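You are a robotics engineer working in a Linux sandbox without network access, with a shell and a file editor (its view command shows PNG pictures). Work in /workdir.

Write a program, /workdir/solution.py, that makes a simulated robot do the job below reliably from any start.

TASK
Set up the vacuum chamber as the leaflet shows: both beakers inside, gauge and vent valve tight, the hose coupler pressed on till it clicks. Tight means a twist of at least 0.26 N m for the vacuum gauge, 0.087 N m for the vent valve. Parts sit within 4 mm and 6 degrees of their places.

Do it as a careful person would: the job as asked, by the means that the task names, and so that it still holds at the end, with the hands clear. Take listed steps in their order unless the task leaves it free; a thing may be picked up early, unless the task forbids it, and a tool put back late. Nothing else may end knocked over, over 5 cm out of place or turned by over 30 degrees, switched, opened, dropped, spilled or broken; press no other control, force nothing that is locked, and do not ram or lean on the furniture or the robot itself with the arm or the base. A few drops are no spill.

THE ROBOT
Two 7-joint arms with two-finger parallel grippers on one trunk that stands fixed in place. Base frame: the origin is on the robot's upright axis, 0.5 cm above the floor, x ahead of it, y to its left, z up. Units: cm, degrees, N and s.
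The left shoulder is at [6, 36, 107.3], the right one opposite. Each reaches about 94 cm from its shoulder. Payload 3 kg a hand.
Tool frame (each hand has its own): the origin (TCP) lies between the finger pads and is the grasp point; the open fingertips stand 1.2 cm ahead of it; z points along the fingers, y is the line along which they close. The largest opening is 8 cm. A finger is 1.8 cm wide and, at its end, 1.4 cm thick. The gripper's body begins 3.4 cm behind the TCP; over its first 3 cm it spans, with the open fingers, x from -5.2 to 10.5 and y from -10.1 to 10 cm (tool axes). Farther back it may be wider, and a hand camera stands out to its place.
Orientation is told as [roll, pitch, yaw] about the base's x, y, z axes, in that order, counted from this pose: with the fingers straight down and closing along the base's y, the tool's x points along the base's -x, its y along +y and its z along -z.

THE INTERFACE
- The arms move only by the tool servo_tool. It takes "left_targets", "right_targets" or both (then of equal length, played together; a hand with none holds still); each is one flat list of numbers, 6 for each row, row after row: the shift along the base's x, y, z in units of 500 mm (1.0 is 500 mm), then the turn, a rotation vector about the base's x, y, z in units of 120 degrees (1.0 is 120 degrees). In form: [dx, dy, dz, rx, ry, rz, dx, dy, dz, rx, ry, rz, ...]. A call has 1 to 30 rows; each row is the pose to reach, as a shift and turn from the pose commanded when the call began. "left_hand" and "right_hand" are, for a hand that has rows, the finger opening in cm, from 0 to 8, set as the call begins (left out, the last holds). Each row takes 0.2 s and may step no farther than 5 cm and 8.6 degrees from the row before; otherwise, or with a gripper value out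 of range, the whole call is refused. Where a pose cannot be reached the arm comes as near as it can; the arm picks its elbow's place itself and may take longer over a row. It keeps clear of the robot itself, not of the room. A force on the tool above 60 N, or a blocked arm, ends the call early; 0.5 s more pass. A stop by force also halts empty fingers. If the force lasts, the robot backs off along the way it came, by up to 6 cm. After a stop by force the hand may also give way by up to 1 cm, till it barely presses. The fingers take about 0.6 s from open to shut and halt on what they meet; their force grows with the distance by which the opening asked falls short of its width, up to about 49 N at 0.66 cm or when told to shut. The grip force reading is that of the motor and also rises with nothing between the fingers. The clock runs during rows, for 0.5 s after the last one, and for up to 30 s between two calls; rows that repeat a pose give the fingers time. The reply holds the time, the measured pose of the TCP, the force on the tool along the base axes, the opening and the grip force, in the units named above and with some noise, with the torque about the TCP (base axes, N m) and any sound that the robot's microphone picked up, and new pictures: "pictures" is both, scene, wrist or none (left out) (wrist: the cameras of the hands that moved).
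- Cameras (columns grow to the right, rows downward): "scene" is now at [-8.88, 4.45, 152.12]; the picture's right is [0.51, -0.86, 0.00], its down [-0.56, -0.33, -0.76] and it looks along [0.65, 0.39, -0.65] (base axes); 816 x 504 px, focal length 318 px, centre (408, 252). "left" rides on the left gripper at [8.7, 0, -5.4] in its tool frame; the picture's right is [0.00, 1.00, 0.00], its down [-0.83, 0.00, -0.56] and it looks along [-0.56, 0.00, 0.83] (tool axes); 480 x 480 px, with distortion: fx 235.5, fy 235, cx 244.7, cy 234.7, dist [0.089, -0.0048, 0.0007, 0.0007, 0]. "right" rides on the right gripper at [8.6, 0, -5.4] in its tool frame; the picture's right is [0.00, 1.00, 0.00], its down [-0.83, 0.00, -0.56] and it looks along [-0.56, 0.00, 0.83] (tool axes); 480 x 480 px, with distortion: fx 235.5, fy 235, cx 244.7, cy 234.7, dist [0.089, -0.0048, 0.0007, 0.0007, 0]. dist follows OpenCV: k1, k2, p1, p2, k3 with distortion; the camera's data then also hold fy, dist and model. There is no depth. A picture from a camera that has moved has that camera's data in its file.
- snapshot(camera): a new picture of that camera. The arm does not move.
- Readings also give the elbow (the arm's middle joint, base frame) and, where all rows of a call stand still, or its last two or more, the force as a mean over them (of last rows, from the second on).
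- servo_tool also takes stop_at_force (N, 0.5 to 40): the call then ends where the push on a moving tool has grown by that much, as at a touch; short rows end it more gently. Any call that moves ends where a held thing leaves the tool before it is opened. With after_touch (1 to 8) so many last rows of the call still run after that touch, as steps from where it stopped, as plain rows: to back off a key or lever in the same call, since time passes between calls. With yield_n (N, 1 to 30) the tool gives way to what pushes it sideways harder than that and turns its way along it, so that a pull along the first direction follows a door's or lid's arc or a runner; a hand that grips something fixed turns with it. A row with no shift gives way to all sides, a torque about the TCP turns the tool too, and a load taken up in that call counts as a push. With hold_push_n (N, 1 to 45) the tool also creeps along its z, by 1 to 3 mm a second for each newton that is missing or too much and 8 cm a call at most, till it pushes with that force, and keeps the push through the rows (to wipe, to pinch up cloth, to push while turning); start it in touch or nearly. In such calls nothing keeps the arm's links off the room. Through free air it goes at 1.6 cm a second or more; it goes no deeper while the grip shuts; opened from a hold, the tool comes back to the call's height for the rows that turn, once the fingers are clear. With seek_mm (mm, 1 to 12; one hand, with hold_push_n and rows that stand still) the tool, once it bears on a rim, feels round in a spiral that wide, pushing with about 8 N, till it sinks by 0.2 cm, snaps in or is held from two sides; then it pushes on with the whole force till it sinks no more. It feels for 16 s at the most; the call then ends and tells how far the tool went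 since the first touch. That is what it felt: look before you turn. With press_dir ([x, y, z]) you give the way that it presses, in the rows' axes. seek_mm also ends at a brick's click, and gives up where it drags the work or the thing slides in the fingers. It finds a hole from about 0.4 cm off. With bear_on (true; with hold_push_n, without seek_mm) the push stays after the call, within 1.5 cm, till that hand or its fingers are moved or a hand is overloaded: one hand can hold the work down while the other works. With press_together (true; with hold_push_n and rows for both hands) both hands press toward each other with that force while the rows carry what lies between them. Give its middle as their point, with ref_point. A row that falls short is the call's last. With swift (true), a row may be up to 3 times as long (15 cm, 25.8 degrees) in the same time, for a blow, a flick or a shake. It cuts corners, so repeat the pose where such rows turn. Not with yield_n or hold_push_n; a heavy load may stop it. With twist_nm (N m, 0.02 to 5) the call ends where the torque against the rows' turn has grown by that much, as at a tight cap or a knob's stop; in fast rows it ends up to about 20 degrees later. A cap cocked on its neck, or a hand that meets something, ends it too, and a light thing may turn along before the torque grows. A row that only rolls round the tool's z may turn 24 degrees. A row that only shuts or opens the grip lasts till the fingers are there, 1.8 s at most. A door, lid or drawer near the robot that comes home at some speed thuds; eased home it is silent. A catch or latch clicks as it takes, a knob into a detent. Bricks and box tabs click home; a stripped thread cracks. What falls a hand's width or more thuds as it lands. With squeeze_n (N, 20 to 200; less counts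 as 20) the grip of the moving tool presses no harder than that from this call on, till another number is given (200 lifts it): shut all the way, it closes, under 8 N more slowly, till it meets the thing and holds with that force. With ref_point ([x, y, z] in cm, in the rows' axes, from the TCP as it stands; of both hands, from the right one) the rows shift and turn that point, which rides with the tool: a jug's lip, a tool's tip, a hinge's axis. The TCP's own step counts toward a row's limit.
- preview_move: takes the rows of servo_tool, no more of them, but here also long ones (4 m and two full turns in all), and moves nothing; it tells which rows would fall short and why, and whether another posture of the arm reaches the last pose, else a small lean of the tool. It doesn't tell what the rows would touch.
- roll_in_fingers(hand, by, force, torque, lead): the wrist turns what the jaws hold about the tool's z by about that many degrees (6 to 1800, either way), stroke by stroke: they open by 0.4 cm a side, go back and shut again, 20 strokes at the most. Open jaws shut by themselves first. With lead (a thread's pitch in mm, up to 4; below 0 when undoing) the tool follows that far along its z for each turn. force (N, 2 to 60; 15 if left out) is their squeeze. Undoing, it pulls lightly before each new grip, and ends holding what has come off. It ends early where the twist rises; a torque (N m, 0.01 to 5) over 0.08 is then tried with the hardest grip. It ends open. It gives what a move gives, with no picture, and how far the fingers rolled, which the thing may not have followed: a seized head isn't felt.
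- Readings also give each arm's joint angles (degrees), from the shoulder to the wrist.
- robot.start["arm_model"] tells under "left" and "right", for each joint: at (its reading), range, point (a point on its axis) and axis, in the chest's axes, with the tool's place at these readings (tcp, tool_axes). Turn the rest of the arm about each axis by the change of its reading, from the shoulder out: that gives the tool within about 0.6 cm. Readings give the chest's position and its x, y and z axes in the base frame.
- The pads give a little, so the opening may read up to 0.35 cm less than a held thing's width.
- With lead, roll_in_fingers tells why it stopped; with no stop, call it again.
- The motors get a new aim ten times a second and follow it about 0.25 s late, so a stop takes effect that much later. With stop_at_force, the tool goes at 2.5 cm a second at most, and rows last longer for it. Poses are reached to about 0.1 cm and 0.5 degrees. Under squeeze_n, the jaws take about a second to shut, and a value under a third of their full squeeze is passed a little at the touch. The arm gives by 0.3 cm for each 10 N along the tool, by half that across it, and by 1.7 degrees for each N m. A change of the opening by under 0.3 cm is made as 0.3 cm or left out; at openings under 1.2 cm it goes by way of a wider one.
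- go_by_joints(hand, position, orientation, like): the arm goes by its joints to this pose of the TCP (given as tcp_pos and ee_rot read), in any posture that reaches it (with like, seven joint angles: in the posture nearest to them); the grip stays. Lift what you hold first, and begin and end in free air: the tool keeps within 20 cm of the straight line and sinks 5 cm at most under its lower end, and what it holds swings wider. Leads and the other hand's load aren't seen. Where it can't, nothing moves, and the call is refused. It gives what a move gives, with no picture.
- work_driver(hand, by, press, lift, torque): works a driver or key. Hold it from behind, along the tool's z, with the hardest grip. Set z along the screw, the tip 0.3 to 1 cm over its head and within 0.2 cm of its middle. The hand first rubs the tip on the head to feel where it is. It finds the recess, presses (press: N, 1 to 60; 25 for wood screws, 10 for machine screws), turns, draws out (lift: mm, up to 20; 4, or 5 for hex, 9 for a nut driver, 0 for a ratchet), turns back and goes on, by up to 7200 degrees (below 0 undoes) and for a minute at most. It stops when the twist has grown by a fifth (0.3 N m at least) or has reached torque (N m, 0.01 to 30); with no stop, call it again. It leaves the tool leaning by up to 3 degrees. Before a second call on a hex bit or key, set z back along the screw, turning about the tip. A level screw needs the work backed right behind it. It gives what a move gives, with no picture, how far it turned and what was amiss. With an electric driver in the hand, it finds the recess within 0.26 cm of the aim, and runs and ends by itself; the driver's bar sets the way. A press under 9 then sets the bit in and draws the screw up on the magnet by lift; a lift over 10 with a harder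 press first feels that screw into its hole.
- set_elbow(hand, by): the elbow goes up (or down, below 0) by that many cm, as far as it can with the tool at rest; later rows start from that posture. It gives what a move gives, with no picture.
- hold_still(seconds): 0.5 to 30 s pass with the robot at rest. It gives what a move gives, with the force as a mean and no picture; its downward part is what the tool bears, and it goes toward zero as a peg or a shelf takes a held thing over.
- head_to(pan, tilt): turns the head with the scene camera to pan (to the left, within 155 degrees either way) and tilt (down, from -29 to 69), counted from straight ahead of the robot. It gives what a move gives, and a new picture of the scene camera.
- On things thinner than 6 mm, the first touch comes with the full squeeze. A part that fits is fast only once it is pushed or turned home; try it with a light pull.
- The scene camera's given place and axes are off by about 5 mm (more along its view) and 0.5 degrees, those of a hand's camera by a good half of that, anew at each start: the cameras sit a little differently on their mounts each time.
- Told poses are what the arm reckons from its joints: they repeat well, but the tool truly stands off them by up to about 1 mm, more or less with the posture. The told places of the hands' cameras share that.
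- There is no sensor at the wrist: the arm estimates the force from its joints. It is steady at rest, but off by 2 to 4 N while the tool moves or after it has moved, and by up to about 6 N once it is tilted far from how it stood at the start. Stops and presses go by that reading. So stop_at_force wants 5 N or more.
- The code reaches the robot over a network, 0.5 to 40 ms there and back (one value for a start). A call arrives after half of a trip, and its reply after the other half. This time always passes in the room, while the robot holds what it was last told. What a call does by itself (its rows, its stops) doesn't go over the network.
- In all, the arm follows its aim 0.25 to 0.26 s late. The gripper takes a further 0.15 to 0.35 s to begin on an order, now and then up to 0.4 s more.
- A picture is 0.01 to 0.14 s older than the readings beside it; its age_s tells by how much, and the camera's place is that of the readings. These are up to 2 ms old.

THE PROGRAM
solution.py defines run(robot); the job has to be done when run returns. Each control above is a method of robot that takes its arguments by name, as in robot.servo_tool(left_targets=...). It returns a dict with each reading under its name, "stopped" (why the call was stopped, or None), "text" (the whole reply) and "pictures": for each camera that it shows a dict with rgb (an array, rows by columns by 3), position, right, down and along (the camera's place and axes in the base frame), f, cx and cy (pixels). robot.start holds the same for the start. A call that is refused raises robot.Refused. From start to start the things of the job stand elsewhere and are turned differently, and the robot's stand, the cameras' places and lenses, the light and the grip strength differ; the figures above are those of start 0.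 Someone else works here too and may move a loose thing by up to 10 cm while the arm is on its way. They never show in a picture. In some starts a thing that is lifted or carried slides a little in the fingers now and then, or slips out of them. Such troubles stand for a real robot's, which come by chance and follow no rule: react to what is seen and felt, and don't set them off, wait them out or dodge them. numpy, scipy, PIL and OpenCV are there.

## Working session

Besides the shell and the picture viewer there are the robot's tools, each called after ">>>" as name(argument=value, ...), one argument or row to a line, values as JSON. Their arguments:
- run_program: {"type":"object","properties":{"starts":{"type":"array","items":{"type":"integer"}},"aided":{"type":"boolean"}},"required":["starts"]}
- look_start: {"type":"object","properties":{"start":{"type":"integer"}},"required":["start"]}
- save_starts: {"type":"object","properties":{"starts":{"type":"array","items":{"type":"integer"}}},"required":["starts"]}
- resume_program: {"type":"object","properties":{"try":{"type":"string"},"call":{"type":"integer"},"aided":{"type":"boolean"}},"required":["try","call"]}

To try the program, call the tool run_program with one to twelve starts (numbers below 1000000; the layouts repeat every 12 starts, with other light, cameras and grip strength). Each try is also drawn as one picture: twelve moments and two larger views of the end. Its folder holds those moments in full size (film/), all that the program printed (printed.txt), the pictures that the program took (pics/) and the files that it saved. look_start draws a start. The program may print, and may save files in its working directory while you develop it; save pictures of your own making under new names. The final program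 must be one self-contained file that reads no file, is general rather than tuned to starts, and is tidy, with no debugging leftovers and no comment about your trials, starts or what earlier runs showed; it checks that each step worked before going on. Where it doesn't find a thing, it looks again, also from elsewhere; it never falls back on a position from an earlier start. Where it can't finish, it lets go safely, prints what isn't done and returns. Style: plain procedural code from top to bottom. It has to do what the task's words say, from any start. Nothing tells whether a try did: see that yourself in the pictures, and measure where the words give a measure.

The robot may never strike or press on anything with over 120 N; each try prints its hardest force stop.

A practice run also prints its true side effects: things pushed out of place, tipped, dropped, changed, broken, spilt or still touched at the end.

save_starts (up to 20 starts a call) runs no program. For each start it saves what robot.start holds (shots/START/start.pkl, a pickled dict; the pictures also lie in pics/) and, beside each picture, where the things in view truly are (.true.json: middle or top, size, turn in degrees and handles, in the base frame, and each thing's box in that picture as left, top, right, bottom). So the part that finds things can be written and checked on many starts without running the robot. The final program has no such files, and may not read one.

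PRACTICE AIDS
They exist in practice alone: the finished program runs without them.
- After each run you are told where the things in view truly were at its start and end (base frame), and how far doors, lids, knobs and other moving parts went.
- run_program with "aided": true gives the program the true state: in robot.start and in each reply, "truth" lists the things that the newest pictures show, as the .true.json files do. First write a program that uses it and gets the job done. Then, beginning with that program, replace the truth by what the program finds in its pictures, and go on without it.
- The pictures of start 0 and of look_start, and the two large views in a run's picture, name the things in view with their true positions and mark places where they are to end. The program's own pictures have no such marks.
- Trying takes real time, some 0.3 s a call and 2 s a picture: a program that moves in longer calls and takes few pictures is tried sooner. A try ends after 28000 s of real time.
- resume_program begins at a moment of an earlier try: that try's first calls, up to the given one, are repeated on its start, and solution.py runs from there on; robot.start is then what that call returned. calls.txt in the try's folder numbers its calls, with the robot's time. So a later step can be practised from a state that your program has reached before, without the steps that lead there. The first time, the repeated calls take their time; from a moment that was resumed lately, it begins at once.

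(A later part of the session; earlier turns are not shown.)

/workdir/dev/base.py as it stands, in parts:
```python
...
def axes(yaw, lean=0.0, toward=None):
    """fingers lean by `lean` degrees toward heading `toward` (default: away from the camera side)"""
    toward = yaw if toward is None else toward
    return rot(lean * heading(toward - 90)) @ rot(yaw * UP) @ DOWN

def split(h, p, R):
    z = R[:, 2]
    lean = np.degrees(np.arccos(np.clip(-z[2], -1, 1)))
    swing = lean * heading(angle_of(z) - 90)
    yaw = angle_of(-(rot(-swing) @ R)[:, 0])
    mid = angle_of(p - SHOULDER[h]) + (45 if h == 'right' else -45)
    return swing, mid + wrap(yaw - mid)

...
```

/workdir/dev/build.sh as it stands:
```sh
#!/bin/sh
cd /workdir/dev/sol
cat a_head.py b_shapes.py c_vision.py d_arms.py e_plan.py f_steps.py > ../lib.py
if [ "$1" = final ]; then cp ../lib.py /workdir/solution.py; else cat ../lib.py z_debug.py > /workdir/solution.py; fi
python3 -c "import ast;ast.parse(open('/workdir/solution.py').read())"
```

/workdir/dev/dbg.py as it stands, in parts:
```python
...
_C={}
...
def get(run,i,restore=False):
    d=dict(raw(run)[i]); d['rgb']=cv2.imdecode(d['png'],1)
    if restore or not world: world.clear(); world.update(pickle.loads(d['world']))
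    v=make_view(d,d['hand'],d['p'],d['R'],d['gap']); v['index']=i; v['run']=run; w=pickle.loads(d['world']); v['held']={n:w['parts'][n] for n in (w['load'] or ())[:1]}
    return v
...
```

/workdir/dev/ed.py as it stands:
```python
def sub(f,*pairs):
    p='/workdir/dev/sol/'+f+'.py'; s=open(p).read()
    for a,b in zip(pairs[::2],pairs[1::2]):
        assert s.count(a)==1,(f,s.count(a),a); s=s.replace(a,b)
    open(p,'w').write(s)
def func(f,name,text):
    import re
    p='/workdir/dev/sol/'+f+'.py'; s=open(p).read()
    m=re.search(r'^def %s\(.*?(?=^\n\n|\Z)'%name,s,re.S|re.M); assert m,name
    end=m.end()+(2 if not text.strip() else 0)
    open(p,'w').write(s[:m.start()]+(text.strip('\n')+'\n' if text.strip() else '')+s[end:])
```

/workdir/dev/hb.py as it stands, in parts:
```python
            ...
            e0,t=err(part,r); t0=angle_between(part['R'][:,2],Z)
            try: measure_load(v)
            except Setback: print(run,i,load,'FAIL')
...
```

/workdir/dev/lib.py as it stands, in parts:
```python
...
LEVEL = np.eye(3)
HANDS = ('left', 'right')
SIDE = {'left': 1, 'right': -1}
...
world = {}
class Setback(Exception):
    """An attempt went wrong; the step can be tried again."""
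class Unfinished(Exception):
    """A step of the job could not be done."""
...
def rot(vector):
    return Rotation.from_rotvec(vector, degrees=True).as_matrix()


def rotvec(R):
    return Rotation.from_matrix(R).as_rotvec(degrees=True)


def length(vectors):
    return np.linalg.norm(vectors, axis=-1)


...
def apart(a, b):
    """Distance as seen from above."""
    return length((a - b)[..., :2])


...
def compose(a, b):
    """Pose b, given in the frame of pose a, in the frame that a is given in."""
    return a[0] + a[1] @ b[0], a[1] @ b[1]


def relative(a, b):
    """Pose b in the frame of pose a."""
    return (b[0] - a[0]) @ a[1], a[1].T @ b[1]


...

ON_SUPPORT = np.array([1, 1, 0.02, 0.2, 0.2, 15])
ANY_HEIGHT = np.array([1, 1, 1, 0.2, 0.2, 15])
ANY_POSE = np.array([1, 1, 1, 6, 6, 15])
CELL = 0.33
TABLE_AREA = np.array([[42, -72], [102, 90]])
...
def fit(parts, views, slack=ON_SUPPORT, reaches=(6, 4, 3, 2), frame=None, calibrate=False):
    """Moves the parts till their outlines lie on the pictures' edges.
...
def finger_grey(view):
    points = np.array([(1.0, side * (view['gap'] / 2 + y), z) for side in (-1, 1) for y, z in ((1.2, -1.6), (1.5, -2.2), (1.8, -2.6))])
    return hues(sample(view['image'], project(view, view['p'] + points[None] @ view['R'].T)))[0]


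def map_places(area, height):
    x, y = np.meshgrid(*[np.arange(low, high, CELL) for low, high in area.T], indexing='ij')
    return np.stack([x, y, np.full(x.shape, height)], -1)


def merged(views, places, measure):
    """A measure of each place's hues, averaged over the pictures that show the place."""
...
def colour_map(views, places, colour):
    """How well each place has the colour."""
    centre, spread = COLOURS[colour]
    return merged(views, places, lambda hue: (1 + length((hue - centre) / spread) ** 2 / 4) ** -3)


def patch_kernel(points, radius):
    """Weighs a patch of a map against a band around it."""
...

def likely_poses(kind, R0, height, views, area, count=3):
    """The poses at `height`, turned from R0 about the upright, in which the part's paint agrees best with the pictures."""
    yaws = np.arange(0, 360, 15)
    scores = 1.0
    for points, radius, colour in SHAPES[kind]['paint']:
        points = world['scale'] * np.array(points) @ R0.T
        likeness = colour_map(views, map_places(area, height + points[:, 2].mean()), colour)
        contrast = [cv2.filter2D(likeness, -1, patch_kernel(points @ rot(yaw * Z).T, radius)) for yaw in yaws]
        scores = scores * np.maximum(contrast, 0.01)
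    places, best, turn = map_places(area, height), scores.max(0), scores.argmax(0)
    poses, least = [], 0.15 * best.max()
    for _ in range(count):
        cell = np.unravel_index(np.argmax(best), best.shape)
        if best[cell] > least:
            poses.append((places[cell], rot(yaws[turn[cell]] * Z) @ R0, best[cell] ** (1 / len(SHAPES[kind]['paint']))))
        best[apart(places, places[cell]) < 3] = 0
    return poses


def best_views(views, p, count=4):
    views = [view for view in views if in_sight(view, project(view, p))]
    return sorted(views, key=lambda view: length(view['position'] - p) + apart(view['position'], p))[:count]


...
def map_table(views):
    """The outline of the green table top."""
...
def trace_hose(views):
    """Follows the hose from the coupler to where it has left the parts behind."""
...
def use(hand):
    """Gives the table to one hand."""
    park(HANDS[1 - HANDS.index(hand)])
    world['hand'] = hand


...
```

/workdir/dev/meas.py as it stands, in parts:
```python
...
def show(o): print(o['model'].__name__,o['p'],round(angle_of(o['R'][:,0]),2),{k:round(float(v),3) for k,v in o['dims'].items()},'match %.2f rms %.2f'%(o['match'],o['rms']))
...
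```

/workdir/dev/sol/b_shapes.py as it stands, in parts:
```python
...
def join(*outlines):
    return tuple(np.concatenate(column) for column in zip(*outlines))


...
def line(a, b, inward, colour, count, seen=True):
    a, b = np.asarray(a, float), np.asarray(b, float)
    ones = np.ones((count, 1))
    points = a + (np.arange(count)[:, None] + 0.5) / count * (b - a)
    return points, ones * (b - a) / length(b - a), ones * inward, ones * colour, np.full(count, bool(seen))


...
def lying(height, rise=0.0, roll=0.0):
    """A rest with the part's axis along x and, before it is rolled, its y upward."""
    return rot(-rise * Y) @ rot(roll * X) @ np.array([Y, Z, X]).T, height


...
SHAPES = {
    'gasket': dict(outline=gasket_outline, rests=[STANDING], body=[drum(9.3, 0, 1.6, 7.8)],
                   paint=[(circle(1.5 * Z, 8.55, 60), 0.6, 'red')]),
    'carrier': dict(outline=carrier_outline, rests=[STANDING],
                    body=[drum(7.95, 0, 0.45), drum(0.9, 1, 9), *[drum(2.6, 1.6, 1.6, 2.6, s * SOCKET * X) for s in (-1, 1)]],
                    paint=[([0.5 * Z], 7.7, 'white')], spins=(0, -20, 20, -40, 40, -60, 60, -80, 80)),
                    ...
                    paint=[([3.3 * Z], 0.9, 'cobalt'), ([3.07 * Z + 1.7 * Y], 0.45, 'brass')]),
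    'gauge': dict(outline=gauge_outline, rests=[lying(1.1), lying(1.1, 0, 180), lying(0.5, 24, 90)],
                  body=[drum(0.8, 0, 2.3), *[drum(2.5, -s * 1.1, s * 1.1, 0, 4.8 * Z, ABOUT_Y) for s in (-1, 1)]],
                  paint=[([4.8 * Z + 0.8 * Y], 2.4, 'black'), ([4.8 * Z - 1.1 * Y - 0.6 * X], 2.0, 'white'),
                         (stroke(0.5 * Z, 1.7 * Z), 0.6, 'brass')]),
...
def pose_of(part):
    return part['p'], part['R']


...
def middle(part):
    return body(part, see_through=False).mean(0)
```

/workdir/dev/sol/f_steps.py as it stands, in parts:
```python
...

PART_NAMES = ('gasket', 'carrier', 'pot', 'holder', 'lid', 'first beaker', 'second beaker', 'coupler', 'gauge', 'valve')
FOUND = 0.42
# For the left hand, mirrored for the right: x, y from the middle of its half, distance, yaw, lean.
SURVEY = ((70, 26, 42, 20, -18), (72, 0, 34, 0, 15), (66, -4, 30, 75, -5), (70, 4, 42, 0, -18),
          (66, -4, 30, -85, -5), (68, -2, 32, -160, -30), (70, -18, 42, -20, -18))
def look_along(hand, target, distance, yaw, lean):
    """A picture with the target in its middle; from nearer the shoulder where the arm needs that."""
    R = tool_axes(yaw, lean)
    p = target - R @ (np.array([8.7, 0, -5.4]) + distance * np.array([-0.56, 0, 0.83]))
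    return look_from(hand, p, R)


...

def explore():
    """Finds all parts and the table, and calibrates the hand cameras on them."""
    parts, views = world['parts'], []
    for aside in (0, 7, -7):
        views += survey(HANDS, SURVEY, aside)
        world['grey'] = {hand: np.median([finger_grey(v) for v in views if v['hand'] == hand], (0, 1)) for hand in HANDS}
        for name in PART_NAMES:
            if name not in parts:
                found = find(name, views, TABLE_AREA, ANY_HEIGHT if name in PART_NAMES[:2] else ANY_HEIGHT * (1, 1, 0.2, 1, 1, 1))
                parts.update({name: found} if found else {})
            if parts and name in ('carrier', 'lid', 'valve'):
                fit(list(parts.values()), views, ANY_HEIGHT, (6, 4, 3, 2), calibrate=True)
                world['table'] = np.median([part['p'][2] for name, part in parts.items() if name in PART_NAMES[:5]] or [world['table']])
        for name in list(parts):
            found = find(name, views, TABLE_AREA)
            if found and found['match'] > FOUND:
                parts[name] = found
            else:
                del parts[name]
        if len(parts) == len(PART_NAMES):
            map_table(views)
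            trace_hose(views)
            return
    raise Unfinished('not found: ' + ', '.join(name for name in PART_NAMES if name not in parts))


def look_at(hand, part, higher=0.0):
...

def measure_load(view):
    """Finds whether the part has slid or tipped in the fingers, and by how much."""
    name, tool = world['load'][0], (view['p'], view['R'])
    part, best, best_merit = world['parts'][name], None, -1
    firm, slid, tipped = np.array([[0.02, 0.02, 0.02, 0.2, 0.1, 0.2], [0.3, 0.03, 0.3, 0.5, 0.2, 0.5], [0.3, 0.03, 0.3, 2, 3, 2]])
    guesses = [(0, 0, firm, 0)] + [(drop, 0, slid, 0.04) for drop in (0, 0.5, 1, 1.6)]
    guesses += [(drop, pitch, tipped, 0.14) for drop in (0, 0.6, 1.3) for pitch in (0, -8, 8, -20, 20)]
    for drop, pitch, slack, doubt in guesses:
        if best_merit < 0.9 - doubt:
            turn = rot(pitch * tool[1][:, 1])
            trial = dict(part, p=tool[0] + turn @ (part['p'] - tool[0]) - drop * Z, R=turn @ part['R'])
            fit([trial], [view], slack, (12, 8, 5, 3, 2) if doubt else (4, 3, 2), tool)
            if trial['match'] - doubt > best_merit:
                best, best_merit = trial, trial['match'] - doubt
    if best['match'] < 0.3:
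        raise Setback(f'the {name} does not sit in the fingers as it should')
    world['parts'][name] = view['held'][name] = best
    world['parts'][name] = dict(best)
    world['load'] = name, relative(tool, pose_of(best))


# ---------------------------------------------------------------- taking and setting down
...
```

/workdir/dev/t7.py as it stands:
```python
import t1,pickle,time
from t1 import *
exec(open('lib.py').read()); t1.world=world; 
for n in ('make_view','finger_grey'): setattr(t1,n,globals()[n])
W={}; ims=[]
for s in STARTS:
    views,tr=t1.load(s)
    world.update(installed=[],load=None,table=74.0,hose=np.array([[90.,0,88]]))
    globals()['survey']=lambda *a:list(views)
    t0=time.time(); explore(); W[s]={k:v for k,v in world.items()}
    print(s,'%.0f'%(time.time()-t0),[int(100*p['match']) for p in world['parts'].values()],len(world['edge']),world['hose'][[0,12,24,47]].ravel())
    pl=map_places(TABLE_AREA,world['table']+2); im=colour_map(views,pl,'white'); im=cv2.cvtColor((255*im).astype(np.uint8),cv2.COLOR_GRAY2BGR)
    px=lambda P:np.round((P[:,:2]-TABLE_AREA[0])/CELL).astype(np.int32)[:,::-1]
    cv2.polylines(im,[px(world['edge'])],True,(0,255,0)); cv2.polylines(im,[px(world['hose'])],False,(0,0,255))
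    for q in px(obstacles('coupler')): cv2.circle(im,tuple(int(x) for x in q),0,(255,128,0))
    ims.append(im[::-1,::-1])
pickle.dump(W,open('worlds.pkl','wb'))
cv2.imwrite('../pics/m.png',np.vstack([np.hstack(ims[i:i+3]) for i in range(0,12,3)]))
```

View /workdir/pics/m.png

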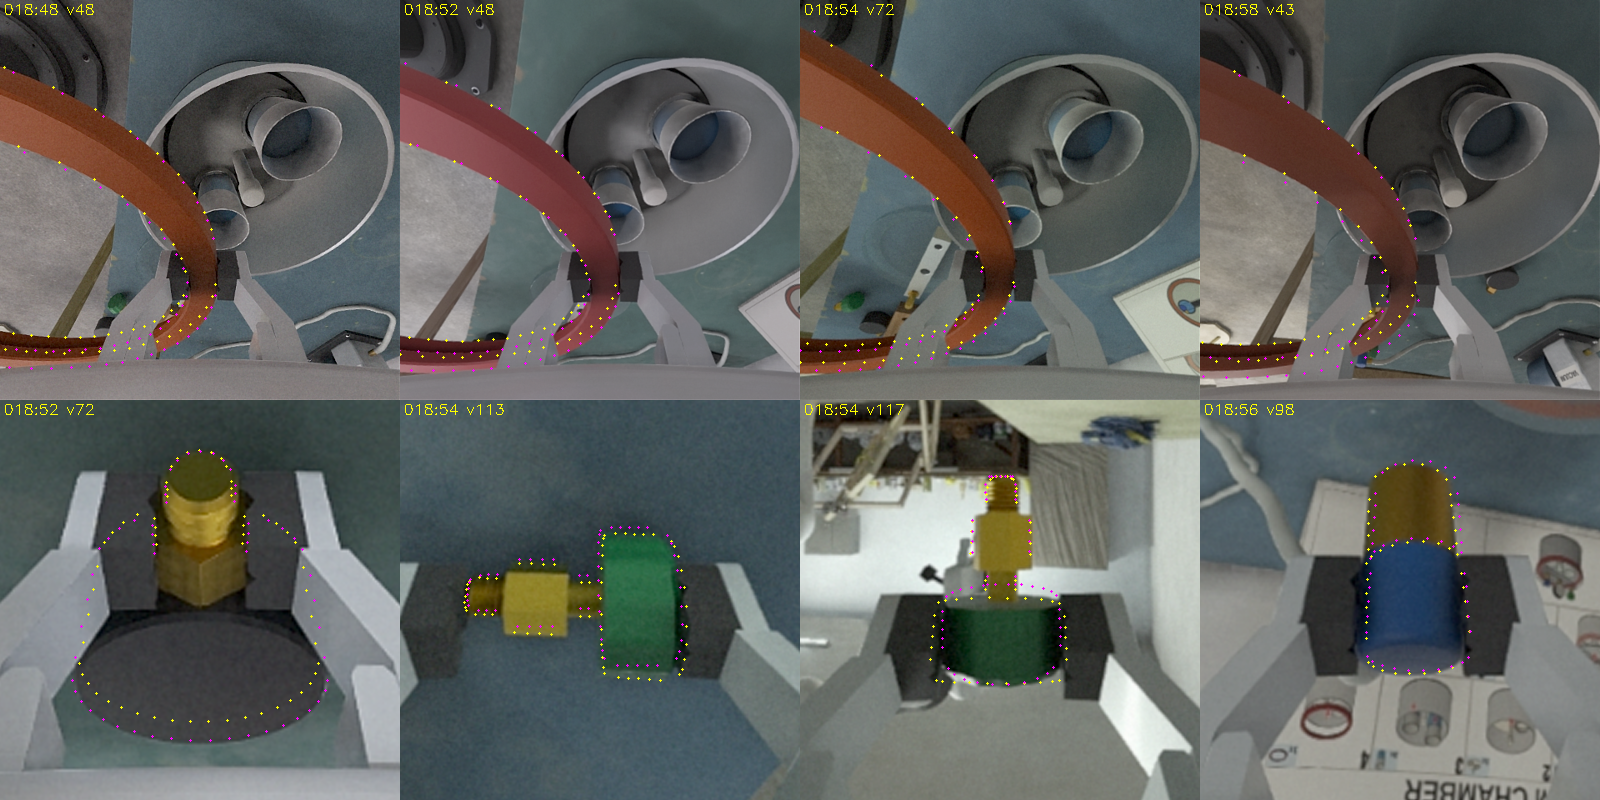

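```bash
cd /workdir/dev; python3 - <<'E'
from ed import *
func('f_steps','measure_load','''
def measure_load(view):
    """Finds whether the part has slid or tipped in the fingers. The larger a change, the clearer it has to show."""
    name, tool = world['load'][0], (view['p'], view['R'])
    part, best, best_merit = world['parts'][name], None, -1
    guesses = [(0, 0, FIRM, 0)] + [(drop, 0, SLID, 0.03) for drop in (0, 0.5, 1, 1.6)]
    guesses += [(drop, pitch, TIPPED, 0.1) for drop in (0, 0.6, 1.3) for pitch in (0, -8, 8, -20, 20)]
    for drop, pitch, slack, doubt in guesses:
        if best_merit < 0.9 - doubt:
            turn = rot(pitch * tool[1][:, 1])
            trial = dict(part, p=tool[0] + turn @ (part['p'] - tool[0]) - drop * Z, R=turn @ part['R'])
            fit([trial], [view], slack, (12, 8, 5, 3, 2) if doubt else (4, 3, 2), tool)
            p, R = relative(tool, compose(pose_of(trial), relative(pose_of(part), tool)))
            merit = trial['match'] - doubt - 0.08 * length(p) - 0.004 * length(rotvec(R))
            if merit > best_merit:
                best, best_merit = trial, merit
    if best['match'] < 0.3:
        raise Setback(f'the {name} does not sit in the fingers as it should')
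    world['parts'][name], view['held'][name] = best, dict(best)
    world['load'] = name, relative(tool, pose_of(best))
''')
sub('c_vision',"""ON_SUPPORT = np""","""# How far a fit may shift and turn a part: in upright axes, and for a part in the fingers in the tool's axes.
ON_SUPPORT = np""","""CELL = 0.33""","""FIRM = np.array([0.02, 0.02, 0.02, 0.04, 0.08, 0.1])
SLID = np.array([0.3, 0.03, 0.3, 0.04, 0.15, 0.3])
TIPPED = np.array([0.3, 0.03, 0.3, 0.08, 3, 1])

CELL = 0.33""")
E
./build.sh; python3 hb.py 018
```

```text
018:52 18 carrier before [ 0.02  0.   -0.21] after [-0.    0.02 -0.22] tilt 0>0 true 0 m85
018:52 109 coupler before [ 0.1   0.04 -0.82] after [-0.29  0.05  0.06] tilt 0>9 true 3 m57
018:52 110 coupler before [-0.35 -0.01 -0.03] after [-0.36 -0.    0.01] tilt 12>12 true 5 m49
018:54 72 gasket before [-0.49 -0.03  0.24] after [-0.23 -0.03  0.39] tilt 0>0 true 3 m65
018:54 73 gasket before [-0.47 -0.04  0.35] after [-0.17 -0.03  0.42] tilt 1>1 true 2 m57
018:54 113 valve before [ 0.39 -0.01 -0.85] after [ 0.5  -0.   -0.53] tilt 90>90 true 88 m52
018:54 117 valve before [ 0.66 -0.05 -1.1 ] after [ 0.66 -0.04 -1.1 ] tilt 0>0 true 8 m40
018:54 118 valve before [ 0.7  -0.01 -1.18] after [ 0.47  0.01 -0.59] tilt 1>21 true 8 m59
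018:55 22 carrier before [ 0.03  0.02 -0.16] after [ 0.02  0.06 -0.23] tilt 0>0 true 0 m89
018:56 76 gauge FAIL
018:56 76 gauge before [-0.15  0.06 -0.08] after [-0.15  0.06 -0.08] tilt 0>0 true 4 m74
018:56 77 gauge before [-0.12  0.   -0.04] after [ 0.29  0.03 -0.2 ] tilt 7>4 true 7 m41
018:58 43 gasket before [ 0.28 -0.15  0.11] after [ 0.01 -0.15  0.52] tilt 0>1 true 3 m51
018:58 44 gasket before [-0.1  -0.11  0.49] after [-0.18 -0.1   0.56] tilt 2>2 true 3 m64
018:59 22 carrier before [ 0.01 -0.02 -0.24] after [ 0.   -0.01 -0.26] tilt 0>0 true 1 m87
018:59 23 carrier before [-0.02  0.03 -0.31] after [-0.04  0.03 -0.32] tilt 0>0 true 1 m88
018:59 68 gauge before [-0.08 -0.05 -0.22] after [ 0.   -0.06 -0.05] tilt 0>0 true 6 m38
carrier 22 med [0.06 0.06 0.14 0.27 0.89] 90 [0.11 0.09 0.23 0.59 0.91] min m 0.85
beaker 47 med [0.07 0.07 0.07 0.25 0.74] 90 [0.12 0.13 0.13 0.71 0.81] min m 0.59
gasket 18 med [0.16 0.12 0.13 0.48 0.65] 90 [0.52 0.19 0.45 1.45 0.75] min m 0.52
lid 29 med [0.08 0.08 0.05 0.18 0.84] 90 [0.13 0.12 0.1  0.51 0.87] min m 0.68
gauge 30 med [0.09 0.09 0.03 0.51 0.74] 90 [0.16 0.15 0.13 1.48 0.81] min m 0.38
valve 16 med [0.1  0.08 0.07 0.41 0.71] 90 [0.77 0.52 0.1  4.81 0.8 ] min m 0.40
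coupler 9 med [0.1  0.1  0.04 0.52 0.57] 90 [0.19 0.31 0.1  6.37 0.8 ] min m 0.40
```

```bash
cd /workdir/dev; python3 - <<'E'
from ed import *
sub('c_vision',"""FIRM = np.array([0.02, 0.02, 0.02, 0.04, 0.08, 0.1])
SLID = np.array([0.3, 0.03, 0.3, 0.04, 0.15, 0.3])
TIPPED = np.array([0.3, 0.03, 0.3, 0.08, 3, 1])
""","""FIRM = np.array([0.02, 0.03, 0.02, 0.15, 0.1, 0.15])
SLID = np.array([0.3, 0.03, 0.3, 0.5, 0.2, 0.5])
TIPPED = np.array([0.3, 0.03, 0.3, 2, 1.5, 2])
""")
E
./build.sh; python3 hb.py 018; ./lg 018 54 | grep -E "valve" | grep -E "refit|search|take|lower|first_in" | cut -c1-175 | head -14
```

```text
018:48 48 gasket before [ 0.59 -0.07  0.05] after [-0.06 -0.03  0.55] tilt 0>2 true 0 m67
018:48 49 gasket before [-0.14 -0.08  0.6 ] after [-0.15 -0.09  0.58] tilt 3>3 true 1 m70
018:52 18 carrier before [ 0.02  0.01 -0.21] after [-0.    0.02 -0.22] tilt 0>0 true 0 m86
018:52 48 gasket before [ 0.28 -0.17 -0.04] after [-0.09 -0.12  0.43] tilt 0>2 true 0 m62
018:52 49 gasket before [-0.17 -0.02  0.5 ] after [-0.18 -0.03  0.5 ] tilt 1>1 true 1 m64
018:54 72 gasket before [-0.49 -0.03  0.24] after [-0.23 -0.03  0.39] tilt 0>0 true 3 m65
018:54 73 gasket before [-0.47 -0.04  0.36] after [-0.17 -0.04  0.53] tilt 1>1 true 2 m68
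018:54 113 valve before [ 0.39 -0.01 -0.85] after [ 0.1   0.01 -0.26] tilt 90>89 true 88 m71
018:54 117 valve before [ 0.66 -0.05 -1.1 ] after [ 0.66 -0.04 -1.1 ] tilt 0>0 true 8 m40
018:54 118 valve before [ 0.7  -0.   -1.18] after [ 0.44  0.01 -0.55] tilt 1>20 true 8 m60
018:55 22 carrier before [ 0.03  0.02 -0.16] after [ 0.02  0.05 -0.23] tilt 0>0 true 0 m89
018:57 67 gauge before [ 0.    0.01 -0.06] after [0.08 0.03 0.14] tilt 90>96 true 93 m84
018:58 43 gasket before [ 0.28 -0.15  0.11] after [-0.08 -0.14  0.58] tilt 0>1 true 3 m59
018:58 44 gasket before [-0.19 -0.1   0.56] after [-0.23 -0.1   0.62] tilt 2>2 true 3 m60
018:59 22 carrier before [ 0.01 -0.02 -0.24] after [ 0.   -0.   -0.25] tilt 0>0 true 1 m87
018:59 23 carrier before [-0.02  0.03 -0.3 ] after [-0.04  0.03 -0.31] tilt 0>0 true 1 m88
carrier 22 med [0.06 0.05 0.14 0.3  0.89] 90 [0.11 0.09 0.23 0.59 0.91] min m 0.86
beaker 47 med [0.07 0.07 0.08 0.24 0.74] 90 [0.12 0.12 0.15 0.67 0.81] min m 0.59
gasket 18 med [0.2  0.14 0.18 0.6  0.68] 90 [0.52 0.2  0.58 2.04 0.75] min m 0.57
lid 29 med [0.09 0.08 0.06 0.25 0.85] 90 [0.13 0.13 0.1  0.47 0.88] min m 0.74
gauge 30 med [0.09 0.09 0.03 0.5  0.75] 90 [0.16 0.15 0.1  1.28 0.84] min m 0.45
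valve 16 med [0.1  0.07 0.08 0.42 0.72] 90 [0.77 0.44 0.1  4.18 0.79] min m 0.40
coupler 9 med [0.1  0.12 0.03 0.95 0.8 ] 90 [0.13 0.16 0.13 1.78 0.82] min m 0.77
 439 1018 refit -> True v[100, 101] valve c[55.9 -29.43 75.57] y143 t90.0 m81 | err [0. 0.07 0.07] y-126.0 t90
 439 1018 first_in_reach -> right valve w4.8 o7.0 [55.9 -29.44 75.76] yaw -36 lean 19 => [62.64 -11.63 75.76] yaw 119 lean 19 cost 2.2/7.5 of 12
 442 1032 refit -> True v[100, 101, 102] valve c[55.92 -29.46 75.57] y144 t90.0 m79 | err [0.02 0.04 0.07] y-126.0 t90
 453 1055 refit -> False v[103, 104] valve c[55.91 -29.48 86.28] y144 t89.9 m79 | err [-1.49 1.12 11.08] y-44.0 t72
 453 1055 search -> True valve c[57.38 -30.54 75.57] y131 t90.0 m58 | err [-0.02 0.06 0.37] y-44.0 t72
 457 1060 refit -> True v[105, 106] valve c[57.37 -30.55 75.57] y131 t90.0 m62 | err [-0.03 0.05 0.37] y-44.0 t72
 457 1060 put_aside RAISED there is no way to take the valve
 457 1060 place_part RAISED there is no way to take the valve
 464 1077 refit -> True v[107, 108] valve c[57.56 -30.29 75.57] y136 t90.0 m51 | err [0.16 0.31 0.37] y-44.0 t72
 464 1077 first_in_reach -> right valve w4.8 o7.0 [57.55 -30.29 75.76] yaw -43 lean 19 => [62.64 -11.63 75.76] yaw 119 lean 20 cost 2.4/7.6 of 12
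 467 1091 take RAISED the valve has moved
 474 1104 refit -> True v[110, 111] valve c[57.53 -30.34 75.57] y137 t90.0 m54 | err [0.13 0.26 0.37] y-44.0 t72
 474 1104 first_in_reach -> right valve w4.8 o7.0 [57.53 -30.34 75.76] yaw -42 lean 19 => [62.64 -11.63 75.76] yaw 119 lean 20 cost 2.4/7.6 of 12
 477 1118 refit -> False v[110, 111, 112] valve c[57.53 -30.34 75.57] y137 t90.0 m54 | err [0.13 0.26 0.37] y-44.0 t72
```

```bash
cd /workdir/dev; python3 - <<'E'
from ed import *
func('c_vision','likely_poses','''
def likely_poses(kind, R0, height, views, area, taken):
    """The poses at `height`, turned from R0 about the upright, in which the paint agrees best with the pictures."""
    yaws, scores = np.arange(0, 360, 15), []
    for points, radius, colour in SHAPES[kind]['paint']:
        points = world['scale'] * np.array(points) @ R0.T
        if points.mean(0) @ R0[:, 1] * R0[2, 1] > -0.5:
            likeness = colour_map(views, map_places(area, height + points[:, 2].mean()), colour)
            scores.append([cv2.filter2D(likeness, -1, patch_kernel(points @ rot(yaw * Z).T, radius)) for yaw in yaws])
    scores = np.exp(np.log(np.maximum(scores, 0.01)).mean(0))
    places, best, turn = map_places(area, height), scores.max(0), scores.argmax(0)
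    for place in taken:
        best[apart(places, place) < 3] = 0
    poses, least = [], 0.35 * best.max()
    while len(poses) < 5 and best.max() > least:
        cell = np.unravel_index(np.argmax(best), best.shape)
        poses.append((places[cell], rot(yaws[turn[cell]] * Z) @ R0, best[cell]))
        best[apart(places, places[cell]) < 3] = 0
    return poses
''')
func('c_vision','find','''
def best_fit(part, views, slack):
    """A copy of the part, fitted to the pictures from where it is."""
    trials = [dict(part, R=part['R'] @ rot(spin * Z)) for spin in SHAPES[part['kind']].get('spins', [0])]
    for count, trial in enumerate(trials, 1):
        fit([trial], views, slack, (8, 6, 4, 3, 2))
        if trial['match'] > 0.75:
            break
    return max(trials[:count], key=lambda trial: trial['match'] + 0.04 * (trial is trials[0]))


def find(name, views, area, rests, slack=ON_SUPPORT):
    """The pose of the named part within `area` that best explains the pictures, as a new part, or None."""
    kind = name.split()[-1]
    twins = [part for other, part in world['parts'].items() if part['kind'] == kind and other != name]
    best, best_merit = None, 0.0
    for R0, height in rests:
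        height = world['table'] + height * world['scale']
        for p, R, paint in likely_poses(kind, R0, height, views, area, [twin['p'] for twin in twins]):
            trial = dict(name=name, kind=kind, p=p, R=R)
            trial = best_fit(trial, best_views(views, middle(trial)), slack)
            merit = trial['match'] * paint ** 0.25
            if merit > best_merit and all(apart(middle(trial), middle(twin)) > 4 for twin in twins):
                best, best_merit = trial, merit
    return best
''')
sub('b_shapes',"rests=[lying(1.1), lying(1.1, 0, 180), lying(0.5, 24, 90)],","rests=[lying(1.1), lying(1.1, 0, 180)],"," - 0.6 * X], 2.0","], 2.0")
func('f_steps','explore','''
def explore():
    """Finds all parts and the table, and calibrates the hand cameras on them."""
    parts, views = world['parts'], []
    for aside in (0, 7, -7):
        views += survey(aside)
        for hand in HANDS:
            world['grey'][hand] = np.median([finger_grey(view) for view in views if view['hand'] == hand], (0, 1))
        for names, slack in ((LARGE[:2], ANY_HEIGHT), (LARGE[2:], NEAR_SUPPORT), (SMALL, NEAR_SUPPORT)):
            for name in names:
                found = parts.get(name) or find(name, views, TABLE_AREA, rests_of(name), slack)
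                parts.update({name: found} if found else {})
            if parts:
                fit(list(parts.values()), views, ANY_HEIGHT, calibrate=True)
                world['table'] = np.median([parts[name]['p'][2] for name in LARGE if name in parts] or world['table'])
        for name in list(parts):
            parts[name] = find(name, views, TABLE_AREA, rests_of(name))
            if not parts[name] or parts[name]['match'] < FOUND:
                del parts[name]
        missing = [name for name in LARGE + SMALL if name not in parts]
        if not missing:
            map_table(views)
            trace_hose(views)
            return
    raise Unfinished('not found: ' + ', '.join(missing))
''')
func('f_steps','survey','''
def survey(aside=0.0):
    """Pictures of the whole table from both hands."""
    views = []
    for hand in HANDS:
        use(hand)
        for x, y, distance, yaw, lean in SURVEY:
            target = np.array([x + aside / 2, 7 + SIDE[hand] * (25 + y + aside), world['table']])
            views.append(look_along(hand, target, distance, SIDE[hand] * yaw, lean))
    return views


def rests_of(name):
    """How the named part can sit at present."""
    if name in world['installed']:
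        return [(LEVEL, (world['parts'][name]['p'][2] - world['table']) / world['scale'])]
    return SHAPES[name.split()[-1]]['rests']
''')
sub('f_steps',"""PART_NAMES = ('gasket', 'carrier', 'pot', 'holder', 'lid', 'first beaker', 'second beaker', 'coupler', 'gauge', 'valve')
FOUND = 0.42
""","""LARGE = ('gasket', 'carrier', 'pot', 'holder', 'lid')
SMALL = ('first beaker', 'second beaker', 'coupler', 'gauge', 'valve')
FOUND = 0.45
""")
sub('c_vision',"ANY_HEIGHT = np","NEAR_SUPPORT = np.array([1, 1, 0.2, 0.2, 0.2, 15])\nANY_HEIGHT = np")
E
./build.sh; sed -i 's/world.update(installed=\[\],load=None,/world.update(installed=[],grey={},load=None,/; s/^    views,tr=t1.load(s)/    world.update(load=None); views,tr=t1.load(s)/' t7.py; cp worlds.pkl worlds_old.pkl
sed -i "s/len(world\['edge'\]),world\['hose'\]\[\[0,12,24,47\]\].ravel())/len(world['edge']),'maxdiff %.2f'%max(min(length(p['p']-q['p']) for q in pickle.load(open('worlds_old.pkl','rb'))[s]['parts'].values() if q['kind']==p['kind']) for p in world['parts'].values()))/" t7.py; time python3 t7.py
```

```text
24 25 [85, 92, 86, 86, 89, 95, 93, 85, 76, 82] 16 maxdiff 0.06
25 24 [78, 87, 84, 96, 89, 92, 96, 84, 92, 86] 15 maxdiff 0.14
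26 23 [80, 89, 83, 81, 89, 97, 96, 87, 79, 80] 18 maxdiff 0.06
27 26 [82, 92, 86, 92, 91, 96, 96, 90, 73, 90] 20 maxdiff 0.14
28 23 [53, 88, 86, 66, 89, 96, 88, 81, 62, 82] 16 maxdiff 0.13
29 26 [90, 91, 86, 86, 85, 93, 92, 86, 73, 81] 12 maxdiff 0.08
30 27 [76, 91, 84, 84, 91, 97, 96, 90, 71, 85] 16 maxdiff 0.09
43 25 [64, 87, 76, 76, 81, 94, 91, 73, 64, 66] 16 maxdiff 0.07
32 23 [70, 89, 87, 87, 86, 93, 78, 85, 79, 79] 20 maxdiff 0.12
33 24 [79, 91, 83, 86, 90, 96, 84, 83, 74, 79] 21 maxdiff 0.09
34 25 [92, 91, 87, 96, 95, 89, 95, 88, 91, 90] 19 maxdiff 0.06
35 24 [84, 92, 83, 86, 84, 96, 85, 79, 70, 89] 15 maxdiff 0.08
real	4m57.794s
user	5m7.592s
sys	0m0.384s
```

```bash
cd /workdir/dev; ./tr 018 52 190 194; ./lg 018 52 194 200 | head -4; python3 - <<'E'
from dbg import *
ims=[]
for s in (48,49,50,52,53,54,55,56,57,58,59):
    run='018:%d'%s; get(run,14,True); views=[get(run,i) for i in range(14)]
    pl=map_places(np.array([[42,-72],[112,90]]),world['table'])
    im=np.stack([merged(views,pl,lambda h,k=k:np.exp(h@np.linalg.inv(np.array([[1/3,1,-.5],[1/3,0,1],[1/3,-1,-.5]])))[...,k]) for k in (2,1,0)],-1)
    im=np.ascontiguousarray(np.clip(200*im**.8,0,255).astype(np.uint8))
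    px=lambda P:np.round((P[:,:2]-TABLE_AREA[0])/CELL).astype(np.int32)[:,::-1]
    cv2.polylines(im,[px(world['edge'])],True,(0,255,0))
    for x in (80,90): cv2.line(im,(0,int((x-42)/CELL)),(20,int((x-42)/CELL)),(0,0,255))
    ims.append(im[::-1,::-1]); import dbg; dbg._C.clear()
ims.append(0*ims[0])
cv2.imwrite('../pics/m.png',np.vstack([np.hstack(ims[i:i+3]) for i in range(0,12,3)]))
E
```

```text
190 434.7 l n13  p[73.46,51.19,96.49] r[0.1,15.7,-70.3] F[-0.9,-1.9,-15.1] T[0.12,-0.19,-0.19] g2.4 
191 439.7 l n12 {stop_at_force:15} p[73.41,51.25,85.39] r[0.0,15.7,-70.3] F[-0.4,-1.2,-14.5] T[0.0,-0.16,-0.14] g2.4 
192 443.8 l n17 {stop_at_force:8} p[73.45,51.26,80.89] r[0.0,15.4,-70.5] F[-0.4,-0.8,-13.5] T[-0.19,-0.2,-0.12] g2.4 row 17 
193 446.1 l n5 {left_hand:3.5} p[73.41,51.2,80.93] r[0.2,15.8,-70.5] F[-2.3,-0.3,-2.0] T[0.09,-0.29,-0.03] g3.49 
194 447.6 l n5  p[73.37,51.2,84.88] r[0.2,15.8,-70.5] F[-1.5,-1.4,-0.7] T[0.13,-0.12,-0.35] g3.49 
 194 448 place_part lid
 198 456 refit -> False v[60, 61] lid c[73.44 51.41 80.78] y-70 t27.4 m80 | err [0.54 -1.49 3.58] y-70.0 t0
 198 456 search -> True lid c[72.86 52.92 77.23] y-70 t0.0 m88 | err [-0.04 0.02 0.03] y-70.0 t0
```

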